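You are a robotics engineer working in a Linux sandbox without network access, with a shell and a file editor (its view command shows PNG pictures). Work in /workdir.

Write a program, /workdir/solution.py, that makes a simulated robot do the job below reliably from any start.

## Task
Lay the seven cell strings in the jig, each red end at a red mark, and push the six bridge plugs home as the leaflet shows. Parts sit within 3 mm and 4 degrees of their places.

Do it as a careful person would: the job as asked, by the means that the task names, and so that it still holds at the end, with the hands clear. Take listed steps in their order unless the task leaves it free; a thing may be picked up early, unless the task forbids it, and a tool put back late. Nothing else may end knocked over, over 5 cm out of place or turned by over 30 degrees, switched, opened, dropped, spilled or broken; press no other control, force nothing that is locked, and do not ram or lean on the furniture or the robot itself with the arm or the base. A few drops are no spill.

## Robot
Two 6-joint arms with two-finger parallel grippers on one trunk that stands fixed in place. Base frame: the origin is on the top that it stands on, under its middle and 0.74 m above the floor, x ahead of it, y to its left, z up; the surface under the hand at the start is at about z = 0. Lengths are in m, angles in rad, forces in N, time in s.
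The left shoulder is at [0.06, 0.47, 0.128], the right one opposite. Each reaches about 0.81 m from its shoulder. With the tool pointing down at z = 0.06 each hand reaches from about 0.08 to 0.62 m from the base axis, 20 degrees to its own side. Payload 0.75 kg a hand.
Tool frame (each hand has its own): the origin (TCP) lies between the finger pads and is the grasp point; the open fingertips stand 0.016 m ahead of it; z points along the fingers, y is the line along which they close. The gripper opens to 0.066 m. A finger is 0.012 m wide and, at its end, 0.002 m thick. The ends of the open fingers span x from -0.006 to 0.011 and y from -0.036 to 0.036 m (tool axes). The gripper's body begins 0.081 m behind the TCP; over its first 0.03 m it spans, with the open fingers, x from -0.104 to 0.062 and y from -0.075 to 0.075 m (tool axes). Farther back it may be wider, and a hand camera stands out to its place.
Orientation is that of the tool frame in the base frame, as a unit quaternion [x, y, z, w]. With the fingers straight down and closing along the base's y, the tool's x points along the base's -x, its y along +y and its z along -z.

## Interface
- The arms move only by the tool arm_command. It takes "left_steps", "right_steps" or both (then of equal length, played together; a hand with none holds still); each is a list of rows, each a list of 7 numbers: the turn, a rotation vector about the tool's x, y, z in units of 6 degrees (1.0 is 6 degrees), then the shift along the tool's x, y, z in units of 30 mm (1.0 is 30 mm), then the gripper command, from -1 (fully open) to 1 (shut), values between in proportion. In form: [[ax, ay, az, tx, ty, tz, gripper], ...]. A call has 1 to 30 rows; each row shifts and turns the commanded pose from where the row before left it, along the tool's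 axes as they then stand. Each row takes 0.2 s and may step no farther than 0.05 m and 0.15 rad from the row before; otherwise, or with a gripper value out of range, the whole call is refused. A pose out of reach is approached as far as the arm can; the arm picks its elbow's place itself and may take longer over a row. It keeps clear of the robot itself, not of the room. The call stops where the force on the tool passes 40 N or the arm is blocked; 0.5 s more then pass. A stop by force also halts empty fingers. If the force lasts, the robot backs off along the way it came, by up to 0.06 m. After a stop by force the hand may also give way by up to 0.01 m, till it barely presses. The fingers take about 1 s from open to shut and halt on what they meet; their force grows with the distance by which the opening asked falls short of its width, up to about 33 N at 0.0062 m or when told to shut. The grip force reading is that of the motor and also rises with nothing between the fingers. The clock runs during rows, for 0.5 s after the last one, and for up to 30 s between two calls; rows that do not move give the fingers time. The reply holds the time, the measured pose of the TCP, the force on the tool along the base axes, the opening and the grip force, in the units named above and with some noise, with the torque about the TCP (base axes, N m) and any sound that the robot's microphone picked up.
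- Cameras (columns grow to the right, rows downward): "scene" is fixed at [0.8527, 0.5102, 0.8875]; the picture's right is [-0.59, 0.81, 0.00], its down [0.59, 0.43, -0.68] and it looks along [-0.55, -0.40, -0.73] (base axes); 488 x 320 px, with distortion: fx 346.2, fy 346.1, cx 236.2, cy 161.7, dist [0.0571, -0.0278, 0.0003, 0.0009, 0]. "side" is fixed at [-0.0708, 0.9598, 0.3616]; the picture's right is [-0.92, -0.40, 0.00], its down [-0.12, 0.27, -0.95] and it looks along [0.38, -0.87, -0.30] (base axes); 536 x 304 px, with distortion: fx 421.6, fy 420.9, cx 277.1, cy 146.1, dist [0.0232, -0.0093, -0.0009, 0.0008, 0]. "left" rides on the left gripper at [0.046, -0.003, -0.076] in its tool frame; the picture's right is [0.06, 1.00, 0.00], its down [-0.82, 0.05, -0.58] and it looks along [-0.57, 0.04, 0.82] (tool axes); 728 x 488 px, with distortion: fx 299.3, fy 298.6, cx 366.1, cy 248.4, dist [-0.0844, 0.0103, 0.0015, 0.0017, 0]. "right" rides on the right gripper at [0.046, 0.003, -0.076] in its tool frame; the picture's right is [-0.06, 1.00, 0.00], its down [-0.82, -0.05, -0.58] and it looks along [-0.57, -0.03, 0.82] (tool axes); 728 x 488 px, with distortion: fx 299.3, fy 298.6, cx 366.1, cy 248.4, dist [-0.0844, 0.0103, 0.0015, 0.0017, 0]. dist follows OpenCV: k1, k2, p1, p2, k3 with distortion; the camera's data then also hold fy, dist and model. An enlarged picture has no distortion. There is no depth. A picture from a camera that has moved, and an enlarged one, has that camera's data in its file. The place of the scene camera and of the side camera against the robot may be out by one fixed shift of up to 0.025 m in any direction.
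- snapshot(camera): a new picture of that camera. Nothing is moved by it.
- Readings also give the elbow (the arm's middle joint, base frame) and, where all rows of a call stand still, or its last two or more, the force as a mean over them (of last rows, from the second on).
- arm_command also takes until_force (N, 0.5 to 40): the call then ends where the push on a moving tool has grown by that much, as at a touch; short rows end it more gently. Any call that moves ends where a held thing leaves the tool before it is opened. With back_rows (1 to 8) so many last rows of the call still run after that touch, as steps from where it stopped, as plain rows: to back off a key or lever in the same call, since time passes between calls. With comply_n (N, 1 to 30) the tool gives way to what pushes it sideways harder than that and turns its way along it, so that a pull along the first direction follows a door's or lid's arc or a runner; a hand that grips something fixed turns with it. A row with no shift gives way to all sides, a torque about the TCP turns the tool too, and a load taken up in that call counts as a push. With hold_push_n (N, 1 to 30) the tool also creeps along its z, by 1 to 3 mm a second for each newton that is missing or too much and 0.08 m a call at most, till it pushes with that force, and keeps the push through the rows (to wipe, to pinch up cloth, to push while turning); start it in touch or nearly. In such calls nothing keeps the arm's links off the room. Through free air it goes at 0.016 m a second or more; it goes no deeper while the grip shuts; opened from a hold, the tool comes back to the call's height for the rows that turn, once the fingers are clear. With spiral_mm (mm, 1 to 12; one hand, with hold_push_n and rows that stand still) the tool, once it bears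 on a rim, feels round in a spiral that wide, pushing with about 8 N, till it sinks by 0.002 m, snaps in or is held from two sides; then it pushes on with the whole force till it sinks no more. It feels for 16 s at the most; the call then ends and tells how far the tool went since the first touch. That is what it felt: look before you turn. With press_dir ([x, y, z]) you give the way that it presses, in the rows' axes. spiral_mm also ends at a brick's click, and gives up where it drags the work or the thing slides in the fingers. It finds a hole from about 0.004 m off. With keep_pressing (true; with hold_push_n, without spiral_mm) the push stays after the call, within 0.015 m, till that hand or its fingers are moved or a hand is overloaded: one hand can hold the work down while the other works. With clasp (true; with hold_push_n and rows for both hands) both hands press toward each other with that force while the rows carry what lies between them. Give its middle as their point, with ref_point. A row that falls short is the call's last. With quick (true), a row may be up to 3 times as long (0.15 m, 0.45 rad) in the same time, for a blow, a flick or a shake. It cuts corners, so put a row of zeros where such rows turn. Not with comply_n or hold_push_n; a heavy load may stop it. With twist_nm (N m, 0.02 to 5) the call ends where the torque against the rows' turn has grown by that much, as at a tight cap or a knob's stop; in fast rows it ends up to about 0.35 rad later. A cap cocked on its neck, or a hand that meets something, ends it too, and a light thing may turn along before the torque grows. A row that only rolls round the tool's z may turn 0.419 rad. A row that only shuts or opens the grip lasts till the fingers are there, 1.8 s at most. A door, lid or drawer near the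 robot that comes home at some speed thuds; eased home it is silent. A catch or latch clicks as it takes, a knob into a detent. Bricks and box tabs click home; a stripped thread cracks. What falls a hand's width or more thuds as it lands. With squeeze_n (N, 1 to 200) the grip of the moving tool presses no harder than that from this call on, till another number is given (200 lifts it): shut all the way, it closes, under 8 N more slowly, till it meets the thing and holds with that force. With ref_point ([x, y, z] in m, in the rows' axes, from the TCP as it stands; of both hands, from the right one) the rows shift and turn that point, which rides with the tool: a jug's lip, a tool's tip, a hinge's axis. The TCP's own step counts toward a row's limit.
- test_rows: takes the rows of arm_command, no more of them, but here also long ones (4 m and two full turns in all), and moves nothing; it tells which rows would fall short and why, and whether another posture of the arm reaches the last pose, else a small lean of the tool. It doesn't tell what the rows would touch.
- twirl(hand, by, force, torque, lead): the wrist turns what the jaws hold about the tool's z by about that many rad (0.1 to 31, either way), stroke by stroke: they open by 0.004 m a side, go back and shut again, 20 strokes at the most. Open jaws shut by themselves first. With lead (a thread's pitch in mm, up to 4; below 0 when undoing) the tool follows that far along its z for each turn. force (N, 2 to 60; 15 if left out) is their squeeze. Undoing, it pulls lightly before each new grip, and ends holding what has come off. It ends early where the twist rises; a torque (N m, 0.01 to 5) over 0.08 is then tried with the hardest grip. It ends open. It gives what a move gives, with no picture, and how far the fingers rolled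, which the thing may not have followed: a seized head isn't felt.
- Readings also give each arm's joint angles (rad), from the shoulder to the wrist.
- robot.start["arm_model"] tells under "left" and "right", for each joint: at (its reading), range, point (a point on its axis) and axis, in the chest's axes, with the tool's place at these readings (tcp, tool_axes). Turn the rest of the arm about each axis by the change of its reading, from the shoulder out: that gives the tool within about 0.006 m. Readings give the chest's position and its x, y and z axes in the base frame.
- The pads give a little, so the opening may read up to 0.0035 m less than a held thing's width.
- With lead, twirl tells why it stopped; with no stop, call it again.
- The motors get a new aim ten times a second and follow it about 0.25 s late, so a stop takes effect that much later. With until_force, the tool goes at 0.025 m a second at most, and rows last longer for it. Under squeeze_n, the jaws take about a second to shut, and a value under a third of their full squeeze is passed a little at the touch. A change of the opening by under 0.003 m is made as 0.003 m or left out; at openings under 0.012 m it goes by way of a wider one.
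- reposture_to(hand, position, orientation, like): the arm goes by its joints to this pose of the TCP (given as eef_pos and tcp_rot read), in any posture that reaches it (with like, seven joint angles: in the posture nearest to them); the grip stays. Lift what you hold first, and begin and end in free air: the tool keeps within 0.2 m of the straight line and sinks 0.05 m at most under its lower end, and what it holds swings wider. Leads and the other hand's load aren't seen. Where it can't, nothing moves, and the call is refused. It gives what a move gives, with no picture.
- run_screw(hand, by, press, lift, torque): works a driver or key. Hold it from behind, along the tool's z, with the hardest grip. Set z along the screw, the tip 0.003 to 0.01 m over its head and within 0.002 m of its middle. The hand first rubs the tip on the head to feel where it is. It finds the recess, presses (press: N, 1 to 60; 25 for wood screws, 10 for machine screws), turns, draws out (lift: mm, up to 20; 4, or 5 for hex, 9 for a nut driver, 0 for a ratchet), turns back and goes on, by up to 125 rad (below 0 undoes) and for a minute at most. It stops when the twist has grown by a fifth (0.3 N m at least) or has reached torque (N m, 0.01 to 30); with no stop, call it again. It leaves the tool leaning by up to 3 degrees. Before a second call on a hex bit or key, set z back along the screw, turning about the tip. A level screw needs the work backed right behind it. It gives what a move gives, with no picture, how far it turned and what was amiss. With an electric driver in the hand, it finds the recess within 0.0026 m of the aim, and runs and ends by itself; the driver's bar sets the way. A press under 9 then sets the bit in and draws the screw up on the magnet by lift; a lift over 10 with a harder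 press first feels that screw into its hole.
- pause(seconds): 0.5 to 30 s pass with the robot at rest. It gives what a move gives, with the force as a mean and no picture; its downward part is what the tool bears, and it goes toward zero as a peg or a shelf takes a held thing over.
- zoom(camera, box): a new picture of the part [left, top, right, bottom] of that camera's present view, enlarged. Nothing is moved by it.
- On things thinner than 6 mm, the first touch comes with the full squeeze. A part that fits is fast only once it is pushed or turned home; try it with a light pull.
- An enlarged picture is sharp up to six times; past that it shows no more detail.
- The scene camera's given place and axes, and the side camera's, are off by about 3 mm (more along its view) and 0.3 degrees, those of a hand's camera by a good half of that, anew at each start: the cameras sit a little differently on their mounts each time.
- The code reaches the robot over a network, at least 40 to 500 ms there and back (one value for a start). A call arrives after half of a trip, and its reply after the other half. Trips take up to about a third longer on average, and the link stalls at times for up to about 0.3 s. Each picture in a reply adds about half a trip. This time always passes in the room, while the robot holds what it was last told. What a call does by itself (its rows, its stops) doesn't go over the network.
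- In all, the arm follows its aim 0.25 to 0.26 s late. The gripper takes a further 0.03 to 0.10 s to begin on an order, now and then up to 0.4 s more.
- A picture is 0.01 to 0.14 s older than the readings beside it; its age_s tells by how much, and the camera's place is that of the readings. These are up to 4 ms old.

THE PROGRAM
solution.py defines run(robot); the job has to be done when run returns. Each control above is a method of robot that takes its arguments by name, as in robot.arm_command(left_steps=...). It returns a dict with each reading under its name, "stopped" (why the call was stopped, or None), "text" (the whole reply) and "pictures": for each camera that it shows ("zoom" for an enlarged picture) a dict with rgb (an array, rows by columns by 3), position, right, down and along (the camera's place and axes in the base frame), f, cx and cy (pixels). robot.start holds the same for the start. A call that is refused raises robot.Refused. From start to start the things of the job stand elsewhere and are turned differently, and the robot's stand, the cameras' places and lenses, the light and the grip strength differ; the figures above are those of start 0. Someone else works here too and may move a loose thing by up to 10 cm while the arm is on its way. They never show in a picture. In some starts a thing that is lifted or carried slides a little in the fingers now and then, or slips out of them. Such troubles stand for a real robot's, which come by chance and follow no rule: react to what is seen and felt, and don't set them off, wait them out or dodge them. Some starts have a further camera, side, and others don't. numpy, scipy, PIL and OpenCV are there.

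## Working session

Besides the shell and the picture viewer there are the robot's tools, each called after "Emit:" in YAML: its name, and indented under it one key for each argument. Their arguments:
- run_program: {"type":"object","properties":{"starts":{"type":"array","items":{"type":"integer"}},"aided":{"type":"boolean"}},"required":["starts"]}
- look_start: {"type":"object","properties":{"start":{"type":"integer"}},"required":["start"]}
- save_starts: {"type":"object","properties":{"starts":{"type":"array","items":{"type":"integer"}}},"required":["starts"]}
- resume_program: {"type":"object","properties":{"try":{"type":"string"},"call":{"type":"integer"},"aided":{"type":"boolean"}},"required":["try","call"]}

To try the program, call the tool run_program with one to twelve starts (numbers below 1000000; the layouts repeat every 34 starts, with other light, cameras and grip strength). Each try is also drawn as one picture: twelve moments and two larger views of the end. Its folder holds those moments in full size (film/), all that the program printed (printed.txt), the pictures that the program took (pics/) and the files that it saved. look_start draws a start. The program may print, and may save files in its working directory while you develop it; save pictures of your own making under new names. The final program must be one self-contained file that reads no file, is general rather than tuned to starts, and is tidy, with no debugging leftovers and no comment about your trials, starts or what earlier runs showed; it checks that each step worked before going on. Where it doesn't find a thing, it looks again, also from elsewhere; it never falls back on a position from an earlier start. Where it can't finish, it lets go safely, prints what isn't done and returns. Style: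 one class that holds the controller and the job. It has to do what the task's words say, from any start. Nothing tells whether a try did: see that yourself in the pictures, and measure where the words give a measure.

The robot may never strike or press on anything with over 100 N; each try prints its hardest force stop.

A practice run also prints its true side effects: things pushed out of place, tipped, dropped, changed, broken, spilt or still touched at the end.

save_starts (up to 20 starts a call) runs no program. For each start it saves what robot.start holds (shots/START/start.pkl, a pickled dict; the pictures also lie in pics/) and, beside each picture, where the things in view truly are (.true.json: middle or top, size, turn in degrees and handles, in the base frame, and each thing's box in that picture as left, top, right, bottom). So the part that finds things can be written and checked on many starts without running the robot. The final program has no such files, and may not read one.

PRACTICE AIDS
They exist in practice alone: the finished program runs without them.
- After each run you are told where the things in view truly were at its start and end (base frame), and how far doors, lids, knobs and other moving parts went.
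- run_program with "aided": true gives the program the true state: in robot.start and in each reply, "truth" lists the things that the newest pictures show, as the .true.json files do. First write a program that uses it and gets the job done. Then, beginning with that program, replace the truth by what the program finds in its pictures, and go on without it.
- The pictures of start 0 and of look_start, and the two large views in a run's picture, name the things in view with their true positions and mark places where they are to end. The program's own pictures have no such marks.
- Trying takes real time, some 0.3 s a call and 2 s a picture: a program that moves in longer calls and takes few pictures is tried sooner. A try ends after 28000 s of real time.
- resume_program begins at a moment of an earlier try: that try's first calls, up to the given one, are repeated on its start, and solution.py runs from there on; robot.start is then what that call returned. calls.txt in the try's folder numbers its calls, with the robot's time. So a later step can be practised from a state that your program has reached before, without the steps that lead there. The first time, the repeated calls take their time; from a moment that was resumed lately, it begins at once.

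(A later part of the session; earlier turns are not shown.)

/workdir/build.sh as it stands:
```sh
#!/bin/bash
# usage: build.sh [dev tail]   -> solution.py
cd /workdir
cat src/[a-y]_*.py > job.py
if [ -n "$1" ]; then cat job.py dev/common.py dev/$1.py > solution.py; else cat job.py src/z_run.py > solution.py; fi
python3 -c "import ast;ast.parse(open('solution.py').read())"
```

```bash
cd /workdir && sed -n 860,1300p solution.py
```

```text
            self.go(arm, downward([x, arm.side * y, z]))
            self.find_fingertips(arm)
            first = self.look(arm)
            result = self.find_jig(first)
            if result is None:
                continue
            self.jig = self.jig or self.add('jig', result.pose)
            if not self.sightings:
                self.jig.pose = result.pose
            self.calibrate(first, result)
            views = [first] + self.circle_jig(arm)
            if len(views) > 3:
                for view in views:
                    view.pose = links(arm.shoulder, view.q + arm.offset)[1] @ arm.mount
                return views
            self.sightings, arm.offset = [s for s in self.sightings if s.arm is not arm], np.zeros(6)
        return []
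    # ------------------------------------------------------------ finding things

    def add(self, kind, frame):
        """Notes a thing that has been found: the nearest lost one of its kind, or a new one."""
        lost = [thing for thing in self.all(kind) if thing.lost]
        if lost:
            thing = min(lost, key=lambda t: norm(t.pose[:3, 3] - frame[:3, 3]))
        else:
            thing = SimpleNamespace(kind=kind)
            self.things.append(thing)
        thing.pose, thing.lost, thing.goal, thing.presses, thing.snapped = frame, False, None, 0, False
        return thing

    def all(self, *kinds):
        return [thing for thing in self.things if thing.kind in kinds]

    def missing(self, kind):
        return sum(not thing.lost for thing in self.all(kind)) < COUNT.get(kind, 1)

    def boxes(self, things):
        return [(self.where(thing) @ pose(box[:3]), box[3:]) for thing in things for box in BOXES[thing.kind]]

    def chart(self, view):
        """Enters on the map where a view shows the bare table and where something white."""
        points = apply(inv(view.pose), CELLS)
        seen = in_frame(view, points) & (norm(points, axis=-1) < 3.5 * view.pose[2, 3])
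        tint = colours(sample(view.image, project(view, points)))
        self.teal |= ndimage.binary_opening(seen & tint.teal)
        self.white |= seen & tint.white

    def refined(self, kind, frame, views):
        """The pose of the leaflet or the holder by the view that fits a guess best, and how many samples match."""
        thing, count = SimpleNamespace(kind=kind), 0
        for view in views:
            result = self.fit(view, thing, frame, [0.02, 0.02, 0.001, 0.005, 0.005, 0.08], 0.03)
            if result.share > 0.55 and result.count > max(count, 25):
                frame, count = self.rested(view, kind, result.pose), result.count
        return frame, count

    def find_leaflet(self, views):
        """Tries the leaflet at places beyond the jig, for the one where its border parts white from the table."""
        places = grid(range(130, 360, 10), range(-300, 401, 15), (0,))[:, None, :3] + self.jig.pose[0, 3] * X
        frames = (pose(places, np.outer(np.arange(-15, 16, 3) * DEG, Z)) @ spin(Y, LEAFLET_LEAN)).reshape(-1, 4, 4)
        border, score = EDGES['leaflet'][::2], np.zeros(len(frames))
        for view in views:
            points = [apply(inv(view.pose) @ frames, border[:, :3] - side * 0.008 * border[:, 6:9]) for side in SIGNS]
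            inner, outer = (colours(sample(view.image, project(view, each))) for each in points)
            score += (in_frame(view, points[0]) * (1.0 * (inner.white & outer.teal) - inner.teal)).sum(1)
        if score.max() > 40 and self.missing('leaflet'):
            self.add('leaflet', self.refined('leaflet', frames[score.argmax()], views)[0])

    def find_holder(self, view):
        """Looks on the map for the white rectangle that is best surrounded by bare table, and confirms it in a view."""
        value = np.where(self.teal, -1.0, self.white)
        for frame, half in self.boxes(self.all('jig', 'leaflet')):
            value[box_distance(CELLS + 0.01 * Z, frame, half) < 0.015] = -0.5
        around, found = np.moveaxis(np.mgrid[-23:24, -23:24], 0, -1) * CELL, []
        for yaw in np.arange(0, 180, 4) * DEG:
            beyond = (abs(around @ spin(Z, yaw)[:2, :2]) - BOXES['holder'][0, 3:5]).max(-1)
            inside, rim = beyond < 0, (beyond >= 0) & (beyond < 0.015)
            score = cv2.filter2D(value, -1, inside / inside.sum() - rim / rim.sum()) * (CELLS[..., 1] > self.wall)
            found.append((score.max(), pose(CELLS.reshape(-1, 3)[score.argmax()], yaw * Z)))
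        score, guess = max(found, key=lambda option: option[0])
        frame, count = self.refined('holder', guess, [view]) if score > 0.8 else (None, 0)
        if count > 35:
            self.add('holder', frame)

    def find_wall(self):
        """The wall stands along the table's right edge."""
        bare = self.teal[(CELLS[:, 0, 0] > 0.15) & (CELLS[:, 0, 0] < 0.6)]
        wide = np.flatnonzero(bare.sum(0) > 12)
        self.wall = min(self.wall, CELLS[0, wide[0], 1]) if len(wide) else self.wall

    def over_jig(self, point):
        return box_distance(point, self.jig.pose, np.array([0.122, 0.17, 1])) < 0

    def rested(self, view, kind, frame):
        """Moves a fitted pose along the line of sight onto the table or the holder, if it is nearly there."""
        low = np.sort(corners(kind, frame)[:8, 2])[:4].mean() if kind != 'leaflet' else frame[2, 3]
        level = HOLDER_HEIGHT if kind == 'plug' and frame[2, 2] > 0.9 else 0
        if abs(low - level) > 0.007 or self.over_jig(frame[:3, 3]):
            return frame
        ray = frame[:3, 3] - view.pose[:3, 3]
        return pose(ray * (level - low) / ray[2]) @ frame

    def identify(self, view, thing, guesses, search):
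        """The best fit of a part that is about at one of the guessed poses, or None."""
        kind, scores = thing.kind, []
        for guess in guesses:
            frame = inv(view.pose) @ guess
            seen = visible(view, frame, self.model(thing, guess), view.fingers)
            scores.append(best_shift(view, frame, seen, search * view.focal[0] / frame[2, 3])[1] if len(seen) else 0)
        best = None
        for k in np.argsort(scores)[::-1][:6]:
            result = self.fit(view, thing, guesses[k], [0.01, 0.01, 0.01, 0.06, 0.06, 0.15], search)
            result = self.fit(view, thing, result.pose, [0.004, 0.004, 0.004, 0.04, 0.04, 0.06])
            good = result.share > 0.65 and result.count > 0.2 * len(EDGES[kind])
            if good and (not best or result.worth > best.worth):
                best = result
        return best

    def string_at(self, view, pixel):
        """Fits a string whose red cube is at a pixel, on the table or on top of the jig, flat or else askew."""
        cells = grid(range(-138, -12, 9), (-13, 0, 13), (-18,))[:, :3]
        cube, guesses = pose([CUBE_X, 0, 0.021]), []
        for level in (0, RAIL_HEIGHT, RAIL_HEIGHT + 0.015):
            frames = pose(cast(view, pixel, level + 0.021)[0], np.outer(np.arange(360) * DEG, Z))
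            blue = colours(sample(view.image, project(view, apply(inv(view.pose) @ frames, cells)))).blue
            blue = ndimage.gaussian_filter1d(blue.clip(0, 0.1).mean(1), 2, mode='wrap')
            if blue.max() > 0.03:
                guesses += [frames[(blue.argmax() + k) % 360] @ inv(cube) for k in (-3, 0, 3)]
        if not guesses:
            return None
        view, string = self.look(view.arm, corners('string', guesses[1], 0.025)), SimpleNamespace(kind='string')
        askew = [guess @ cube @ pose(NIL, np.array([roll, pitch, 0]) * DEG) @ inv(cube)
                 for guess, roll, pitch in product(guesses, (-20, 0, 20), (-8, 0, 8)) if roll or pitch]
        return self.identify(view, string, guesses, 0.012) or self.identify(view, string, askew, 0.012)

    def plug_at(self, view, pixel):
        """Fits a plug whose body is at a pixel, however it rests and whichever way its pins point."""
        over_jig = self.over_jig(cast(view, pixel, RAIL_HEIGHT)[0])
        guesses = [pose(cast(view, pixel, max(height, over_jig * 0.03))[0], yaw * DEG * Z) @ rest @ pose(-0.012 * Z)
                   for rest, height in PLUG_RESTS for yaw in range(0, 180 if abs(rest[2, 2]) > 0.5 else 360, 15)]
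        view, plug = self.look(view.arm, corners('plug', guesses[0], 0.025)), SimpleNamespace(kind='plug')
        result = self.identify(view, plug, guesses, 0.012)
        turned_over = pose(PLUG_HEIGHT * Z, np.pi * Y)
        return result and self.identify(view, plug, [result.pose, result.pose @ turned_over], 0.003)

    def discover(self, view):
        """Examines the red and the yellow patches of a view that nothing known accounts for."""
        tint = colours(view.image)
        for kind, mask, examine in (('string', tint.red, self.string_at), ('plug', tint.yellow, self.plug_at)):
            if not self.missing(kind):
                continue
            tried = list(apply(self.jig.pose, MARKS)) if kind == 'string' else []
            for pixel, depth in zip(*patch_middles(mask)):
                spot, foot = cast(view, pixel, RAIL_HEIGHT)[0], cast(view, pixel, -0.005)
                away = norm(spot - view.pose[:3, 3])
                known = [thing for thing in self.all(kind, 'leaflet') if not thing.lost]
                covers = [(inv(view.pose) @ frame, box_faces(half + 0.003)) for frame, half in self.boxes(known)]
                plain = depth * away / view.focal[0] > 0.003 and away < min(0.5, 2.2 * view.pose[2, 3])
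                if (self.missing(kind) and plain and all(norm(spot - other) > 0.012 for other in tried)
                        and not hidden(apply(inv(view.pose), foot), covers)[0]):
                    tried.append(spot)
                    result = examine(view, pixel)
                    if result:
                        self.add(kind, self.rested(view, kind, result.pose))

    def observe(self, arm):
        """Takes a picture, follows up the loose things near the hand, and looks out for the missing ones."""
        view = self.look(arm)
        self.chart(view)
        for thing in self.all('holder', 'string', 'plug'):
            if thing.lost or self.in_hand(thing) or norm(thing.pose[:3, 3] - view.pose[:3, 3]) > 0.25:
                continue
            result = self.fit(view, thing, thing.pose, [0.004, 0.004, 0.001, 0.02, 0.02, 0.04], 0.005)
            if result.seen < 0.2 * len(EDGES[thing.kind]):
                continue
            if result.share < 0.3:
                thing.lost, thing.goal = True, None
            elif result.share > 0.6 and thing.goal is None:
                thing.pose = self.rested(view, thing.kind, result.pose)
        if self.missing('holder'):
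            self.find_holder(view)
        self.discover(view)
        return view

    def turn_camera(self, target, distance, side=0.0, slant=0.0):
        """Brings a camera to where it sees a point past the fingers, if it can from that side and at that slant."""
        options = []
        for arm in self.arms:
            if arm.held:
                continue
            way = target - arm.shoulder
            tilt, turn = np.array(list(product((12, 25, 40, 55), range(-135, 136, 45)))).T * DEG
            tools = np.array([downward(NIL, np.arctan2(way[1], way[0]) + a, t - 14 * DEG) for t, a in zip(tilt, turn)])
            tools[:, :3, 3] = target - apply(tools @ arm.mount, distance * unit(np.array([[0, -0.38, 1]])))[:, 0]
            ok = self.roomy(arm, tools)
            cost = abs(tilt - slant) + 0.15 * abs(turn - side) + 2 * norm(way)
            options += [(c, arm, tool) for c, tool in zip(cost[ok], tools[ok])]
        for _, arm, tool in sorted(options, key=lambda option: option[0])[:3]:
            arm.opening = OPEN
            if self.clear_way(arm) and self.go(arm, tool):
                return arm
        return None

    def survey(self, kinds):
        """Looks over the table, from other sides if need be, until no thing of these kinds is missing."""
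        reached = np.min([norm(CELLS - arm.shoulder * [1, 1, 0], axis=-1) for arm in self.arms], 0)
        for side, distance in ((0, 0.33), (np.pi / 2, 0.27), (-np.pi / 2, 0.22)):
            unseen = (reached < 0.74) & (reached > 0.1) & (CELLS[..., 0] > 0.08) & (abs(CELLS[..., 1]) < 0.62)
            for frame, half in self.boxes(self.all('leaflet')):
                unseen &= box_distance(CELLS, frame, half) > 0.03
            while any(map(self.missing, kinds)):
                worth = ndimage.uniform_filter(1.0 * unseen, 25) * unseen
                if worth.max() < 0.25:
                    break
                for thing in self.all(*kinds):
                    if thing.lost:
                        worth *= 0.1 + np.exp(-norm(CELLS - thing.pose[:3, 3], axis=-1) / 0.1)
                target = CELLS.reshape(-1, 3)[(ndimage.gaussian_filter(worth, 6) * unseen).argmax()]
                unseen &= norm(CELLS - target, axis=-1) > 0.07
                arm = self.turn_camera(target, distance, side)
                if arm:
                    view = self.observe(arm)
                    self.find_wall()
                    points = apply(inv(view.pose), CELLS[unseen])
                    unseen[unseen] = ~(in_frame(view, points, 45) & ~hidden(points, view.fingers)
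                                       & (points[:, 1] < 0) & (norm(points, axis=1) < 1.45 * view.pose[2, 3]))

    # ------------------------------------------------------------ planning

    def obstacles(self, arm, skip=None, alone=False):
        """Boxes (frame, half size) for the arm to keep clear of, the table first; alone leaves out the other arm."""
        boxes = [(pose([0.3, 0, -0.5]), np.array([2, 2, 0.5])),
                 (pose([0.3, self.wall - 0.5, 0.5]), np.array([1, 0.5, 1])),
                 (pose(), np.array([0.045, 0.045, 0.05])),
                 (spin(Y, -0.2) @ pose([0, 0, 0.3]), np.array([0.035, 0.03, 0.3]))]
        for each in self.arms:
            boxes += [(pose(each.shoulder * [1, 1, 0], turn * Z), np.array(half))
                      for turn in (0, np.pi / 4) for half in ([0.075, 0.075, 0.02], [0.05, 0.05, 0.17])]
        if not alone:
            other = self.other(arm)
            elbow, tool = links(other.shoulder, other.q + other.offset)
            boxes.append((tool @ pose([-0.02, 0, -0.1]), np.array([0.09, 0.08, 0.12])))
            boxes += [(pose(p), np.full(3, 0.04)) for p in np.linspace(elbow, apply(tool, -HAND * Z), 5)]
        return boxes + self.boxes([thing for thing in self.things if thing is not arm.held and thing is not skip])

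    @staticmethod
    def body_gap(arm, q, boxes):
        """The least gap round the gripper's body and the arm at true joint angles q."""
        elbow, tool = links(arm.shoulder, q)
        corner = arm.shoulder + (spin(Z, q[:, 0]) @ spin(Y, q[:, 1]))[:, :3, 2] * UPPER_ARM[2]
        limbs = np.concatenate([corner[None], np.linspace(elbow, tool[:, :3, 3] - HAND * tool[:, :3, 2], 6)])
        return np.minimum(ball_clearance(apply(tool, HAND_BALLS[:, :3]), HAND_BALLS[:, 3], boxes),
                          ball_clearance(limbs.swapaxes(0, 1), 0.05, boxes))

    @staticmethod
    def finger_gap(tools, opening, boxes):
        return ball_clearance(apply(tools, np.concatenate(finger_points(opening))), 0.0, boxes)

    @staticmethod
    def load_gap(kind, frames, boxes):
        return ball_clearance(apply(frames, CARRIED_BALLS[kind][:, :3]), CARRIED_BALLS[kind][:, 3], boxes)

    @staticmethod
    def reach(arm, tool):
        """True joint angles for tool poses, and whether each is well within range and away from the arm's own foot."""
        q = joints_for(arm.shoulder, tool)
        body = tool[..., :2, 3] - 0.1 * tool[..., :2, 2] - arm.shoulder[:2]
        return q, ((q > JOINT_LOW) & (q < JOINT_HIGH)).all(-1) & (norm(body, axis=-1) > 0.19)

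    def roomy(self, arm, tools):
        """At which tool poses the open hand and its arm are well clear of everything but the other arm."""
        (q, ok), boxes = self.reach(arm, tools), self.obstacles(arm, alone=True)
        return ok & (np.minimum(self.body_gap(arm, q, boxes), self.finger_gap(tools, OPEN, boxes)) > 0.015)

    def setbacks(self, arm, tools):
        """How often the arm has failed at about each of the tool poses."""
        return sum((norm(tools[..., :3, 3] - tool[:3, 3], axis=-1) < 0.015)
                   & (norm(tools[..., :3, :3] - tool[:3, :3], axis=(-1, -2)) < 0.2)
                   for who, tool in self.failures if who is arm)

    def room(self, arm, tools, width, boxes):
        """How much room the hand has to come down to each tool pose round a thing, and the opening that gives most."""
        room, opening = np.full(len(tools), -1.0), np.zeros(len(tools))
        rows = np.flatnonzero((tools[:, 2, 2] < -0.5) & (norm(tools[:, :3, 3] - arm.shoulder, axis=1) < 0.8))
        for height in (HOVER, 0):
            if len(rows):
                q, ok = self.reach(arm, raised(tools[rows], height))
                rows, q = rows[ok], q[ok]
        if len(rows):
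            body = self.body_gap(arm, q, boxes) - 0.002
            extras = np.array([0.016, 0.011, 0.007] if width else [0])
            slack = np.array([np.minimum(self.finger_gap(tools[rows], width + extra, boxes[1:]), extra / 2 or 0.008)
                              for extra in extras])
            room[rows], opening[rows] = np.minimum(body, slack.max(0)), width + extras[slack.argmax(0)]
        return room, opening

    def routes(self, arm, start, goal):
        """Ways between two sets of true joint angles, each as legs: up, across and down; the lowest first."""
        ends = links(arm.shoulder, np.array([start, goal]))[1]
        part = np.linspace(0, 1, 25)[:, None]
        swung = links(arm.shoulder, start + part * (goal - start))[1]
        flat = ends[0, :3, 3] + part * (ends[1, :3, 3] - ends[0, :3, 3])
        tracks = [flat, swung[:, :3, 3]] + [flat + np.sin(np.pi * part) * side * 0.06 * X for side in SIGNS]
        for height, track in product((0, 0.075, 0.093, 0.11, 0.135, 0.17, 0.22, 0.28), tracks):
            across = swung.copy()
            across[:, :2, 3] = track[:, :2]
            across[:, 2, 3] = np.maximum(flat[:, 2], height)
            legs = [self.straight(arm, ends[0], across[0], 8), joints_for(arm.shoulder, across),
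                    self.straight(arm, across[-1], ends[1], 8)]
            path = np.vstack(legs)
            within = ((path > JOINT_LOW - 0.3) & (path < JOINT_HIGH + 0.08)).all()
            if within and abs(np.diff(path, axis=0)).max() < 0.6:
                yield [leg for leg in legs if abs(leg[-1] - leg[0]).max() > 0.002]

    def path_gap(self, arm, path, boxes):
        """The least gap round the arm, its fingers and its load at each place of a path of true joint angles."""
        tools = links(arm.shoulder, path)[1]
        gap = np.minimum(self.body_gap(arm, path, boxes), self.finger_gap(tools, max(arm.opening, arm.width), boxes))
        return np.minimum(gap, self.load_gap(arm.held.kind, tools @ arm.grip, boxes)) if arm.held else gap

    def best_route(self, arm, start, goal, boxes):
        """How much the roomiest route lacks of the wanted gap, which tapers to the gaps at its ends, and its legs."""
        least, best = np.inf, []
        for legs in self.routes(arm, start, goal):
            if not legs:
                return 0, []
            path = np.vstack([self.timed(arm, leg, 0.012) for leg in legs])
            gap = self.path_gap(arm, path, boxes)
            gone = np.r_[0, np.cumsum(abs(np.diff(path, axis=0)).max(1))]
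            wide, tight = ((np.minimum(gap[0] + rise * gone, gap[-1] + rise * (gone[-1] - gone)).clip(None, most)
                            - 0.002 - gap).clip(0) for most, rise in ((0.03, 0.08), (0.016, 0.04)))
            lack = (wide ** 2 + 4 * tight ** 2).sum()
            if tight.max() < 0.012 and lack < least:
                least, best = lack, legs
            if least < 2e-5:
                break
        return least, best

    def go(self, arm, goal):
        """Moves through free air to a tool pose, by a detour if that is much roomier. Tells whether it got there."""
        boxes, start, end = self.obstacles(arm), arm.q + arm.offset, joints_for(arm.shoulder, goal)
        if self.body_gap(arm, end[None], boxes)[0] < -0.004:
            return False
        lack, legs = self.best_route(arm, start, end, boxes)
        for x, y, z in ((0.27, 0.2, 0.15), (0.33, 0.43, 0.19), (0.2, 0.05, 0.15)):
            via = joints_for(arm.shoulder, downward([x, arm.side * y, z]))
            if lack > 0.003 and self.path_gap(arm, via[None], boxes)[0] > 0.02:
                first, second = self.best_route(arm, start, via, boxes), self.best_route(arm, via, end, boxes)
                if first[0] + second[0] < 0.7 * lack:
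                    lack, legs = first[0] + second[0], first[1] + second[1]
        return lack < np.inf and (not legs or self.travel(arm, legs))

    def park(self, arm):
        spot = downward([0.33, arm.side * 0.43, 0.19])
        return norm(self.tool(arm)[:3, 3] - spot[:3, 3]) < 0.03 or self.go(arm, spot)

    def clear_way(self, arm):
        """Takes the other arm out of this one's way."""
        other = self.other(arm)
        return other.side * self.tool(other)[1, 3] > 0.36 or self.park(other)

    def table(self):
        """The cells of the map that lie well inside the table's edges."""
        return ndimage.binary_erosion(ndimage.binary_fill_holes(ndimage.binary_closing(self.teal, iterations=6)),
                                      iterations=8)

    def holds(self, kind):
        """All the ways to hold a part: each grasp with either arm."""
        return [SimpleNamespace(arm=arm, grasp=grasp, cost=cost) for arm in self.arms for grasp, cost in GRASPS[kind]]

    def free_spots(self, kind):
        """Poses in which a part can be laid down on the bare table."""
        boxes = self.obstacles(self.left, alone=True)[1:]
        places = CELLS[::9, ::9][self.table()[::9, ::9]]
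        rest = pose() if kind == 'string' else raised(PLUG_RESTS[0][0] @ pose(-0.012 * Z), 0.006)
        spots = (pose(places[:, None], np.outer(np.arange(8) * np.pi / 4, Z)) @ rest).reshape(-1, 4, 4)
        return spots[self.load_gap(kind, spots, boxes) > 0.025]

    def hop_costs(self, kind, frames, holds, skip=None):
        """For each pose of a part and each hold (arm, grasp, cost): what it costs to take or leave the part there,
        and the pose that goes with that cost, among those which look alike."""
        twins = frames[:, None] @ TWINS[kind]
        costs = np.zeros(twins.shape[:2] + (len(holds),))
        for arm in self.arms:
            own = [k for k, hold in enumerate(holds) if hold.arm is arm]
            tools = twins[:, :, None] @ np.array([holds[k].grasp for k in own])
            room = self.room(arm, tools.reshape(-1, 4, 4), WIDTH[kind], self.obstacles(arm, skip, alone=True))[0]
            cost = np.where(room > 0.002, 0.004 / room.clip(0.002) - 0.5, np.inf)
            stretch = norm(tools[..., :3, 3] - arm.shoulder, axis=-1)
            strain = 3 * (0.76 + tools[..., 2, 2]).clip(0) + 6 * (stretch - 0.56).clip(0)
            costs[:, :, own] = cost.reshape(tools.shape[:3]) + strain + 0.7 * self.setbacks(arm, tools)
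        return costs.min(1), twins[np.arange(len(frames))[:, None], costs.argmin(1)]

    def plan(self, goal, things):
        """The first hop of the cheapest way to bring one of the things to a goal, or None.

        A hop is one pick and one put with one arm. Where no single hop will do, the part is passed on by way of the
        table or of a free socket.
        """
        kind = goal.kind
        holds = self.holds(kind)
        holds += [SimpleNamespace(arm=arm, grasp=inv(arm.grip), cost=0.0) for arm in self.arms if arm.held]
        hold_cost = np.array([hold.cost for hold in holds])
        picks = []
        for thing in things:
            costs, frames = self.hop_costs(kind, self.where(thing)[None], holds, thing)
            if any(arm.held for arm in self.arms):
                costs[0, :-1], costs[0, -1] = np.inf, 0
            crosses = (thing.pose[1, 3] > self.jig.pose[1, 3]) != (goal.place[1, 3] > -LANE_PITCH / 2)
            picks.append((thing, costs[0] + hold_cost + 1.0 * (kind == 'string' and crosses), frames[0]))
        stops = [goal]
        for relayed in (False, True):
            if relayed:
                stops += [other for other in self.goals if other.kind == kind == 'plug' and other is not goal
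                          and self.occupant(other) is None]
            frames = np.array([self.jig.pose @ stop.place @ pose(LOOSE * (kind == 'plug') * Z) for stop in stops])
            if relayed:
                frames = np.concatenate([frames, self.free_spots(kind)])
            costs, twins = self.hop_costs(kind, frames, holds, things[0] if len(things) == 1 else None)
            detour = 1.5 + 2 * norm(frames[:, :3, 3] - frames[0, :3, 3], axis=1) + (np.arange(len(frames)) < len(stops))
            onward = np.r_[0, np.full(len(frames) - 1, np.inf)]
            for _ in range(3 * relayed):
                by_hold = (costs + onward[:, None]).min(0) + hold_cost
                onward[1:] = (costs + by_hold)[1:, :2 * len(GRASPS[kind])].min(1) + detour[1:]
            totals = costs + onward[:, None]
            thing, cost, taken = min(picks, key=lambda pick: (pick[1] + totals).min())
            stop, hold = np.unravel_index((cost + totals).argmin(), totals.shape)
            if cost[hold] + totals[stop, hold] < (np.inf if relayed else 3):
                return SimpleNamespace(thing=thing, arm=holds[hold].arm, grasp=holds[hold].grasp, source=taken[hold],
                                       target=twins[stop, hold], stop=stops[stop] if stop < len(stops) else None,
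                                       cost=cost[hold] + totals[stop, hold])
        return None

    def touches(self, thing, point, yaws, way=NIL):
        """The best arm, tool pose and point of the fingertips for touching a thing and taking it along a way.

        Fingers that lean touch with their lower edge.
        """
        options = []
        yaw, lean = np.array(list(product(yaws, np.array([0, 4, 8, 12, 18, 30, 45, -4, -8, -12, -18]) * DEG))).T
        contacts = TIP + np.outer(np.sign(lean), 0.0048 * X)
```

```bash
cd /workdir && sed -n 1300,1740p solution.py
```

```text
        contacts = TIP + np.outer(np.sign(lean), 0.0048 * X)
        tools = np.array([downward(point, a, b) for a, b in zip(yaw, lean)]) @ pose(-contacts)
        for arm in self.arms:
            boxes = self.obstacles(arm, thing, alone=True)
            room = np.min([self.room(arm, pose(k * way) @ tools, 0, boxes)[0] for k in (0, 0.5, 1)], 0)
            cost = (4 * abs(lean) + 0.3 * (lean != 0) + 0.2 * (1 - np.cos(yaw)) - 100 * room
                    + 2 * norm(point - arm.shoulder) + 0.3 * self.setbacks(arm, tools))
            options += [(cost[k], arm, tools[k], contacts[k]) for k in np.flatnonzero(room > 0.002)]
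        return min(options, key=lambda option: option[0])[1:] if options else (None, None, None)

    def drags(self, things):
        """Ways (thing, shift) to slide one of the things to where it is easier to take, the best first."""
        options = []
        ways = np.array([length * spin(Z, a * DEG)[:3, 0] for length in (0.025, 0.05, 0.08) for a in range(0, 360, 20)])
        for thing in things:
            boxes = self.obstacles(self.left, thing, alone=True)[1:]
            stages = pose(np.linspace(0 * ways, ways, 9)) @ thing.pose
            gaps, ends = np.array([self.load_gap(thing.kind, stage, boxes) for stage in stages]), stages[-1]
            cell = np.round((ends[:, :2, 3] - CELLS[0, 0, :2]) / CELL).clip(0, np.array(self.teal.shape) - 1)
            on_table = self.table()[tuple(cell.astype(int).T)]
            away = np.min([norm(ends[:, :3, 3] - arm.shoulder, axis=1) for arm in self.arms], 0)
            cost = (self.hop_costs(thing.kind, ends, self.holds(thing.kind), thing)[0].min(1).clip(None, 3)
                    - 30 * gaps[-1] + 6 * norm(ways, axis=1) + 10 * (away - 0.5).clip(0) + ~on_table
                    + 400 * (np.minimum(gaps[0], 0.004) - gaps.min(0)).clip(0))
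            options += [(c, thing, way) for c, way in zip(cost, ways)]
        return [option[1:] for option in sorted(options, key=lambda option: option[0])]

    # ------------------------------------------------------------ handling

    def measure(self, arm, thing, margin=0.02, strained=False):
        """An enlarged view of a thing and its fit there, or None in its place if the thing isn't as expected.

        One that fits badly or has been strained is sought more widely; a held one may have swivelled between the pads.
        """
        frame = self.where(thing)
        view = self.look(arm, corners(thing.kind, frame, margin))
        result = self.fit(view, thing, frame, np.repeat([0.003, 0.05], 3), 0.007)
        result = self.fit(view, thing, result.pose, np.repeat([0.003, 0.05], 3))
        if strained or result.share < 0.8:
            pivot = self.tool(arm) @ pose(TIP - 0.004 * Z)
            swivels = np.arange(-48, 49, 4) * DEG if arm.held is thing else np.zeros(1)
            other = self.identify(view, thing, pivot @ spin(Y, swivels) @ inv(pivot) @ frame, 0.012)
            if other and other.worth > result.worth + 4:
                result = other
        if result.share < 0.55 or result.count < 20:
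            return view, None
        if arm.held is thing:
            arm.grip = arm.mount @ result.frame
        return view, result

    def jig_in(self, view):
        """The jig's pose as a view shows it, which takes out what is left of the arm's error at that place.

        Where the view holds too little of the jig, the camera's whole picture is taken, or else the one before.
        """
        result = self.fit(view, self.jig, self.jig.pose, np.full(6, 1e-4), 0.004)
        if result.share < 0.6 or result.count < 36:
            result = self.fit(self.look(view.arm), self.jig, self.jig.pose, np.full(6, 1e-4), 0.004)
        if result.share > 0.6 and result.count > 15:
            view.arm.jig = result.pose
        return self.jig.pose if view.arm.jig is None else view.arm.jig

    def pick(self, hop):
        """Takes a part and lifts it. Tells whether it is in the hand."""
        arm, thing = hop.arm, hop.thing
        thing.pose, width = hop.source, WIDTH[thing.kind]
        arm.opening = width + 0.016
        if not (self.clear_way(arm) and self.go(arm, raised(thing.pose @ hop.grasp, HOVER))):
            return False
        self.observe(arm)
        moved = twist(inv(hop.source) @ thing.pose)
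        if thing.lost or norm(moved[:3]) > 0.025 or norm(moved[3:]) > 0.4:
            return False
        result = self.measure(arm, thing)[1]
        if result is None:
            thing.lost = True
            return False
        thing.pose = result.pose
        tool = thing.pose @ hop.grasp
        room, opening = self.room(arm, tool[None], width, self.obstacles(arm, thing))
        if room[0] < 0.0005:
            return False
        arm.opening = opening[0]
        if (self.settle(arm, raised(tool, 0.016)) and self.shift(arm, -0.016 * Z)
                and self.settle(arm, tool, 0.0015, 2) and self.set_opening(arm, 0)
                and abs(arm.width + 0.0012 - width) < 0.003):
            arm.held, arm.grip = thing, inv(self.tool(arm)) @ thing.pose
            self.shift(arm, HOVER * Z)
            if arm.held:
                self.measure(arm, thing)
            return arm.held is thing
        self.let_go(arm, opening[0])
        return False

    def let_go(self, arm, opening):
        """Opens the fingers and lifts them clear."""
        if arm.held:
            arm.held.pose, arm.held = self.where(arm.held), None
        self.set_opening(arm, opening)
        self.shift(arm, 0.018 * Z)
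        arm.opening = max(opening, 0.046)
        self.shift(arm, 0.022 * Z, 0.015)

    def put(self, hop):
        """Puts the held part where a hop takes it, and lets go once it is there. Tells whether it came that far."""
        arm, thing, target = hop.arm, hop.thing, hop.target
        if not (self.clear_way(arm) and self.go(arm, raised(target, 0.022) @ inv(arm.grip))) or not arm.held:
            return False
        view, result = self.measure(arm, thing, 0.03)
        jig = self.jig_in(view) if hop.stop else self.jig.pose
        target = jig @ inv(self.jig.pose) @ target
        room, opening = self.room(arm, (target @ inv(arm.grip))[None], WIDTH[thing.kind], self.obstacles(arm))
        if result is None:
            self.set_down()
        if result is None or room[0] < 0:
            return False
        if hop.stop is None:
            there = self.rest(arm, target)
        elif thing.kind == 'string':
            there = self.lay(arm, target)
        else:
            there = self.insert(arm, inv(jig) @ raised(target, -LOOSE))
        if not there or not arm.held:
            self.shift(arm, 0.025 * Z)
            self.observe(arm)
            return False
        self.let_go(arm, opening[0])
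        if thing.kind == 'string':
            thing.pose = target
        if hop.stop and self.sits(arm, thing, hop.stop) and (thing.kind == 'string' or thing.snapped):
            thing.goal = hop.stop
        return True

    def lower(self, arm, target):
        """Lowers the held part until it bears lightly at the height of a pose. Gives how far it is from that pose."""
        if arm.held and self.shift(arm, ((target - self.where(arm.held))[2, 3] - 0.0007) * Z, 0.004) and arm.held:
            return (self.where(arm.held) - target)[:3, 3]
        return np.full(3, np.inf)

    def rest(self, arm, target):
        """Sets the held part on the table, about at a pose. Tells whether it came down."""
        self.settle(arm, raised(target, 0.008) @ inv(arm.grip), 0.0015, 4)
        return self.lower(arm, target)[2] < 0.002 or self.lower(arm, target)[2] < 0.008

    def lay(self, arm, target):
        """Sets the string's held end into its lane first, a little short of the rail, and slides it back to it."""
        end = np.sign(inv(arm.grip)[0, 3])
        pivot = pose(0.085 * end * X)
        entry = target @ pose(-0.0015 * end * X) @ pivot @ spin(Y, 1.2 * DEG * end) @ inv(pivot)
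        points = apply(arm.grip, np.outer([0.08, -0.03], end * X))
        for _ in range(3):
            if not (arm.held and self.settle(arm, raised(entry, 0.008) @ inv(arm.grip), 0.0007, 6, points)):
                return False
            if norm(self.lower(arm, entry)) < 0.003:
                break
        else:
            return False
        for more in (0.0005, 0.001, 0.002):
            short = -end * (inv(target) @ self.tool(arm) @ arm.grip)[0, 3]
            if short > 0.0004:
                self.shift(arm, (short + more) * end * target[:3, 0])
        return True

    def sight_pins(self, arm, place, strained=False):
        """The held plug's pose when home at a place of the jig, and how far its pins' tips are from the holes."""
        view, result = self.measure(arm, arm.held, strained=strained) if arm.held else (None, None)
        if result is None:
            return None, None
        home = self.jig_in(view) @ place
        return home, apply(result.pose, -PIN_LENGTH * Z) - home[:3, 3]

    def line_up(self, arm, place, offset):
        """Brings the plug's pins over their holes by sight, and a little lower than the rim. Tells whether it did."""
        home = self.sight_pins(arm, place)[0]
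        for _ in range(3):
            tips = apply(arm.grip, np.outer(SIGNS, PIN_Y * Y) - PIN_LENGTH * Z)
            if home is None or not self.settle(
                    arm, pose(offset + (PIN_LENGTH + 0.0025) * Z) @ home @ inv(arm.grip), 0.0006, 5, tips):
                return False
            home, miss = self.sight_pins(arm, place)
            if home is None or norm((miss - offset)[:2]) < 0.0008:
                break
        if home is None:
            return False
        return self.glide(arm, pose(offset + (PIN_LENGTH - 0.003) * Z) @ home @ inv(arm.grip), 0.004)

    def insert(self, arm, place):
        """Presses the plug's pins half way in, firmly only once they are seen to have entered. Tells whether it did."""
        plug = arm.held
        for offset in np.array([NIL, NIL, NIL, X, -X, Y, -Y]) * 0.0009:
            if not self.line_up(arm, place, offset):
                return False
            floor = (self.jig.pose @ place)[2, 3] + LOOSE - 0.001
            for forces, depth in (((3,), 0.001), ((5.5, 8, 10), 0.004)):
                if self.press(arm, arm.grip[:3, 3], forces, floor):
                    plug.presses, plug.snapped = 1, True
                    return True
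                home, miss = self.sight_pins(arm, place, True)
                if home is None or miss[2] > -depth or norm(miss[:2]) > 0.003:
                    break
                floor = home[2, 3] + LOOSE - 0.001
            else:
                return True
            self.shift(arm, (0.005 if home is None else 0.004 - min(miss[2], 0)) * Z)
        return False

    def plugged(self, thing, goal):
        """Whether a plug stands with its pins in a goal's sockets."""
        there = inv(self.jig.pose @ goal.place) @ thing.pose
        aligned = there[2, 2] > 0.985 and abs(there[1, 1]) > 0.98
        return aligned and norm(there[:2, 3]) < 0.003 and there[2, 3] < PIN_LENGTH

    def within(self, thing, goal, limits):
        """Whether a part's corners are within limits of where a goal wants them."""
        points = corners(thing.kind, pose())[:8:2]
        misses = abs(apply(inv(self.jig.pose @ goal.place) @ thing.pose @ TWINS[thing.kind], points) - points)
        return bool((misses < limits).all((1, 2)).any())

    def sits(self, arm, thing, goal, height=0.0018):
        """Measures a part against the jig in one picture. Tells whether it sits at its goal.

        The picture tells least about the height, so a plug that has been heard to snap home is given more leeway.
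        """
        view, result = self.measure(arm, thing, 0.03)
        if result is None:
            return False
        thing.pose = self.jig.pose @ inv(self.jig_in(view)) @ result.pose
        return self.within(thing, goal, [0.004, 0.004, 0.006] if thing.snapped else [0.0024, 0.0024, height])

    def examine(self, thing, goal):
        """Looks at a part from close by and aslant, from two sides if need be, and notes whether it sits."""
        thing.goal = None
        for side in (0, 1.5):
            arm = self.turn_camera(thing.pose[:3, 3], 0.15, side, 50 * DEG)
            if arm and self.sits(arm, thing, goal):
                thing.goal = goal
                return
        if arm:
            self.observe(arm)

    def push_home(self, thing, goal):
        """Presses a plug that stands in its sockets with two fingertips, and notes whether it has gone home."""
        top = apply(thing.pose, PLUG_HEIGHT * Z)
        arm, tool, contact = self.touches(thing, top, heading(self.jig.pose) + np.array([0, np.pi]))
        thing.presses += 1
        if arm is None:
            return
        self.failures.append((arm, tool))
        arm.opening = 0.046
        if not (self.clear_way(arm) and self.go(arm, raised(tool, 0.02))):
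            return
        result = self.measure(arm, thing)[1]
        if result is None:
            thing.lost = True
            return
        tool = pose(apply(result.pose, PLUG_HEIGHT * Z) - top) @ tool
        self.set_opening(arm, 0.016)
        if self.settle(arm, raised(tool, 0.002), 0.0007, 6) and self.shift(arm, -0.003 * Z, 0.003):
            thing.snapped |= self.press(arm, contact, (3, 6, 9, 12, 15, 18, 21, 23))
        self.shift(arm, 0.024 * Z)
        self.set_opening(arm, 0.046)
        thing.pose = self.jig.pose @ goal.place if thing.snapped else result.pose
        if self.sits(arm, thing, goal) and thing.snapped:
            thing.goal = goal
        elif thing.snapped or thing.presses > 2:
            self.examine(thing, goal)

    def drag(self, things):
        """Slides a part that can't be taken where it is, with the shut fingertips on top of it."""
        def top(part):
            box = corners(part.kind, part.pose)[8:16] if part.kind == 'string' else corners(part.kind, part.pose)[:8]
            return np.r_[box.mean(0)[:2], box[:, 2].max()]

        for thing, way in self.drags(things)[:25]:
            arm, tool, contact = self.touches(thing, top(thing), np.arange(0, 360, 30) * DEG, way)
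            if arm:
                break
        else:
            for thing in things:
                thing.lost = True
            return
        before, arm.opening = top(thing), 0.046
        if not (self.clear_way(arm) and self.go(arm, raised(tool, HOVER))):
            return
        self.observe(arm)
        if thing.lost or norm(top(thing) - before) > 0.02:
            return
        self.set_opening(arm, 0)
        tool = pose(top(thing) - before) @ tool
        if self.settle(arm, raised(tool, 0.003), 0.0012) and self.shift(arm, -0.004 * Z, 0.003):
            self.wipe(arm, contact, 6, way)
            thing.pose = pose((self.tool(arm) - tool)[:3, 3] * [1, 1, 0]) @ thing.pose
        self.shift(arm, HOVER * Z)
        self.set_opening(arm, OPEN)
        self.observe(arm)

    def set_down(self):
        """Lays whatever is in a hand on a free spot of the table, as nearly at rest as the grip allows."""
        for arm in self.arms:
            if not arm.held:
                continue
            thing, spots = arm.held, self.free_spots(arm.held.kind)[::8]
            here = self.where(thing)
            frames = pose(spots[:, :3, 3] * [1, 1, 0] - here[:3, 3] * [1, 1, 0]
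                          - corners(thing.kind, here)[:, 2].min() * Z) @ here
            frames = frames[self.room(arm, frames @ inv(arm.grip), WIDTH[thing.kind], self.obstacles(arm))[0] > 0.003]
            if len(frames):
                target = frames[norm(frames[:, :3, 3] - here[:3, 3], axis=1).argmin()]
                if self.go(arm, raised(target, 0.02) @ inv(arm.grip)) and arm.held:
                    self.rest(arm, target)
            self.let_go(arm, WIDTH[thing.kind] + 0.016)
            thing.lost = True

    def find_lost(self):
        """Looks for the things that aren't where they were, and forgets those that can't be found."""
        self.survey({thing.kind for thing in self.things if thing.lost})
        self.things = [thing for thing in self.things if not thing.lost]

    # ------------------------------------------------------------ the job

    def set_goals(self):
        """The places of the parts in the jig's frame, in the leaflet's order."""
        self.goals = [SimpleNamespace(kind='string', name=f'the string of lane {lane + 1}',
                                      place=pose([0, lane_y(lane), -LANE_DEPTH], np.pi * (red_side(lane) < 0) * Z))
                      for lane in (0, 2, 4, 6, 1, 3, 5)]
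        self.goals += [SimpleNamespace(kind='plug', name=f'bridge plug {k + 1}', place=pose(centre))
                       for k, centre in enumerate(socket_centres())]

    def done(self, goal):
        return any(thing.goal is goal for thing in self.things)

    def undone(self, kinds=COUNT):
        return [goal for goal in self.goals if goal.kind in kinds and not self.done(goal)]

    def occupant(self, goal):
        """The part that lies about at a goal, if there is one."""
        for thing in self.all(goal.kind):
            there = inv(self.jig.pose @ goal.place) @ thing.pose
            if not thing.lost and not self.in_hand(thing) and norm(there[:3, 3]) < 0.02:
                return thing
        return None

    def spare(self, thing):
        """Whether a part is at hand and free for any goal."""
        placed = any(self.within(thing, goal, 0.004) for goal in self.goals if goal.kind == thing.kind)
        return not (thing.lost or thing.goal or thing.presses or placed)

    def prepare(self):
        """Calibrates the arms and finds everything on the table. Tells whether the work can begin."""
        for arm in self.arms:
            self.resync(arm)
        views = []
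        for arm in self.arms:
            own = self.learn_arm(arm)
            if not own:
                return False
            views += own
        for view in views:
            self.chart(view)
        self.find_wall()
        self.find_leaflet(views)
        for arm, yaw in product(self.arms[::-1], (0, 35 * DEG)):
            tool = downward(apply(self.jig.pose, [-0.06, arm.side * 0.1, 0.2]), -arm.side * yaw, 30 * DEG)
            if self.missing('leaflet') and self.clear_way(arm) and self.go(arm, tool):
                views.append(self.look(arm))
                self.find_leaflet(views)
        self.survey(('holder', 'string', 'plug'))
        return True

    def fill(self, goal):
        """Works at a goal until a part has been seen to sit there. Tells whether one does."""
        searched = False
        for _ in range(20):
            held = [arm.held for arm in self.arms if arm.held]
            if not held and any(thing.lost for thing in self.things):
                self.find_lost()
            if self.done(goal):
                return True
            occupant = self.occupant(goal)
            if not held and occupant and goal.kind == 'plug' and self.plugged(occupant, goal):
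                self.push_home(occupant, goal)
                continue
            free = [thing for thing in self.all(goal.kind) if thing is occupant or self.spare(thing)]
            things = held or [thing for thing in free if thing is occupant] or [
                thing for thing in free if self.over_jig(thing.pose[:3, 3])] or free
            if not things:
                if searched:
                    break
                searched = True
                self.survey([goal.kind])
                continue
            hop = self.plan(goal, things)
            if hop is None:
                self.set_down() if held else self.drag(things)
            elif held and not self.put(hop):
                self.failures.append((hop.arm, hop.target @ hop.grasp))
            elif not held and not self.pick(hop):
                self.failures.append((hop.arm, hop.source @ hop.grasp))
        self.set_down()
        return self.done(goal)

    def inspect(self):
        """Looks at every part in the jig once more; those that don't sit right lose their goals."""
        for side in SIGNS:
            arm = self.turn_camera(apply(self.jig.pose, [0, side * 0.07, 0]), 0.27)
            doubtful = [thing for thing in self.things if thing.goal and side * (thing.goal.place[1, 3] + MM) > 0
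                        and not (arm and self.sits(arm, thing, thing.goal, 0.004))]
            for thing in doubtful:
                self.examine(thing, thing.goal)

    def attempt(self, step, *arguments):
        """Does a step. If it breaks off, says why, leaves the arms aiming where they stand and gives None."""
        try:
            return step(*arguments)
        except Exception as error:
            print(f'The step {step.__name__} broke off: {error!r}')
            for arm in self.arms:
                self.resync(arm)
            return None

    def run(self):
        """The strings, then the plugs; whatever an inspection finds amiss is done again."""
        if self.attempt(self.prepare) or self.attempt(self.prepare):
            for kinds in (['string'], ['string', 'plug']):
                for _ in range(3):
                    for goal in self.undone(kinds):
                        self.attempt(self.fill, goal)
                    self.attempt(self.inspect)
                    if not self.undone(kinds):
                        break
        self.attempt(self.set_down)
        for arm in self.arms:
            self.attempt(self.park, arm)
        undone = ', '.join(goal.name for goal in self.undone())
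        print('Not done: ' + undone if undone else 'All strings are laid and all plugs are home.')


def run(robot):
    StringJob(robot).run()
```

```bash
cd /workdir && ls src && for f in src/*.py; do echo "== $f: first: $(head -1 $f | cut -c1-80) | last: $(tail -1 $f | cut -c1-60)"; done; grep -n -B2 "# ------------------------------------------------------------ " solution.py | head -60
```

```text
a_geom.py
b_ctrl.py
c_find.py
d_plan.py
e_work.py
f_job.py
z_run.py
== src/a_geom.py: first: """Lays seven cell strings in the jig and pushes the six bridge plugs home. | last: 
== src/b_ctrl.py: first: class StringJob: | last:         return []
== src/c_find.py: first:     # ------------------------------------------------------------ finding thing | last: 
== src/d_plan.py: first:     # ------------------------------------------------------------ planning | last: 
== src/e_work.py: first:     # ------------------------------------------------------------ handling | last: 
== src/f_job.py: first:     # ------------------------------------------------------------ the job | last:         print('Not done: ' + undone if undone else 'All stri
== src/z_run.py: first:  | last:     StringJob(robot).run()
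528-            arm.aim = arm.q.copy()
529-
530:    # ------------------------------------------------------------ moving
--
710-        return self.send(arm, np.tile(arm.aim, (3, 1)))
711-
712:    # ------------------------------------------------------------ seeing
--
778-        return result
779-
780:    # ------------------------------------------------------------ calibrating
--
875-            self.sightings, arm.offset = [s for s in self.sightings if s.arm is not arm], np.zeros(6)
876-        return []
877:    # ------------------------------------------------------------ finding things
--
1085-                                       & (points[:, 1] < 0) & (norm(points, axis=1) < 1.45 * view.pose[2, 3]))
1086-
1087:    # ------------------------------------------------------------ planning
--
1325-        return [option[1:] for option in sorted(options, key=lambda option: option[0])]
1326-
1327:    # ------------------------------------------------------------ handling
--
1616-        self.things = [thing for thing in self.things if not thing.lost]
1617-
1618:    # ------------------------------------------------------------ the job
```

```bash
cd /workdir && echo >> src/b_ctrl.py && ./build.sh && sed -n 873,882p solution.py && tail -8 solution.py && md5sum solution.py && cp solution.py v/solution_final_candidate.py
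```

```text
                    view.pose = links(arm.shoulder, view.q + arm.offset)[1] @ arm.mount
                return views
            self.sightings, arm.offset = [s for s in self.sightings if s.arm is not arm], np.zeros(6)
        return []

    # ------------------------------------------------------------ finding things

    def add(self, kind, frame):
        """Notes a thing that has been found: the nearest lost one of its kind, or a new one."""
        lost = [thing for thing in self.all(kind) if thing.lost]
        for arm in self.arms:
            self.attempt(self.park, arm)
        undone = ', '.join(goal.name for goal in self.undone())
        print('Not done: ' + undone if undone else 'All strings are laid and all plugs are home.')


def run(robot):
    StringJob(robot).run()
42d2f166cfbf4c55bc06e82a8613e67e  solution.py
```

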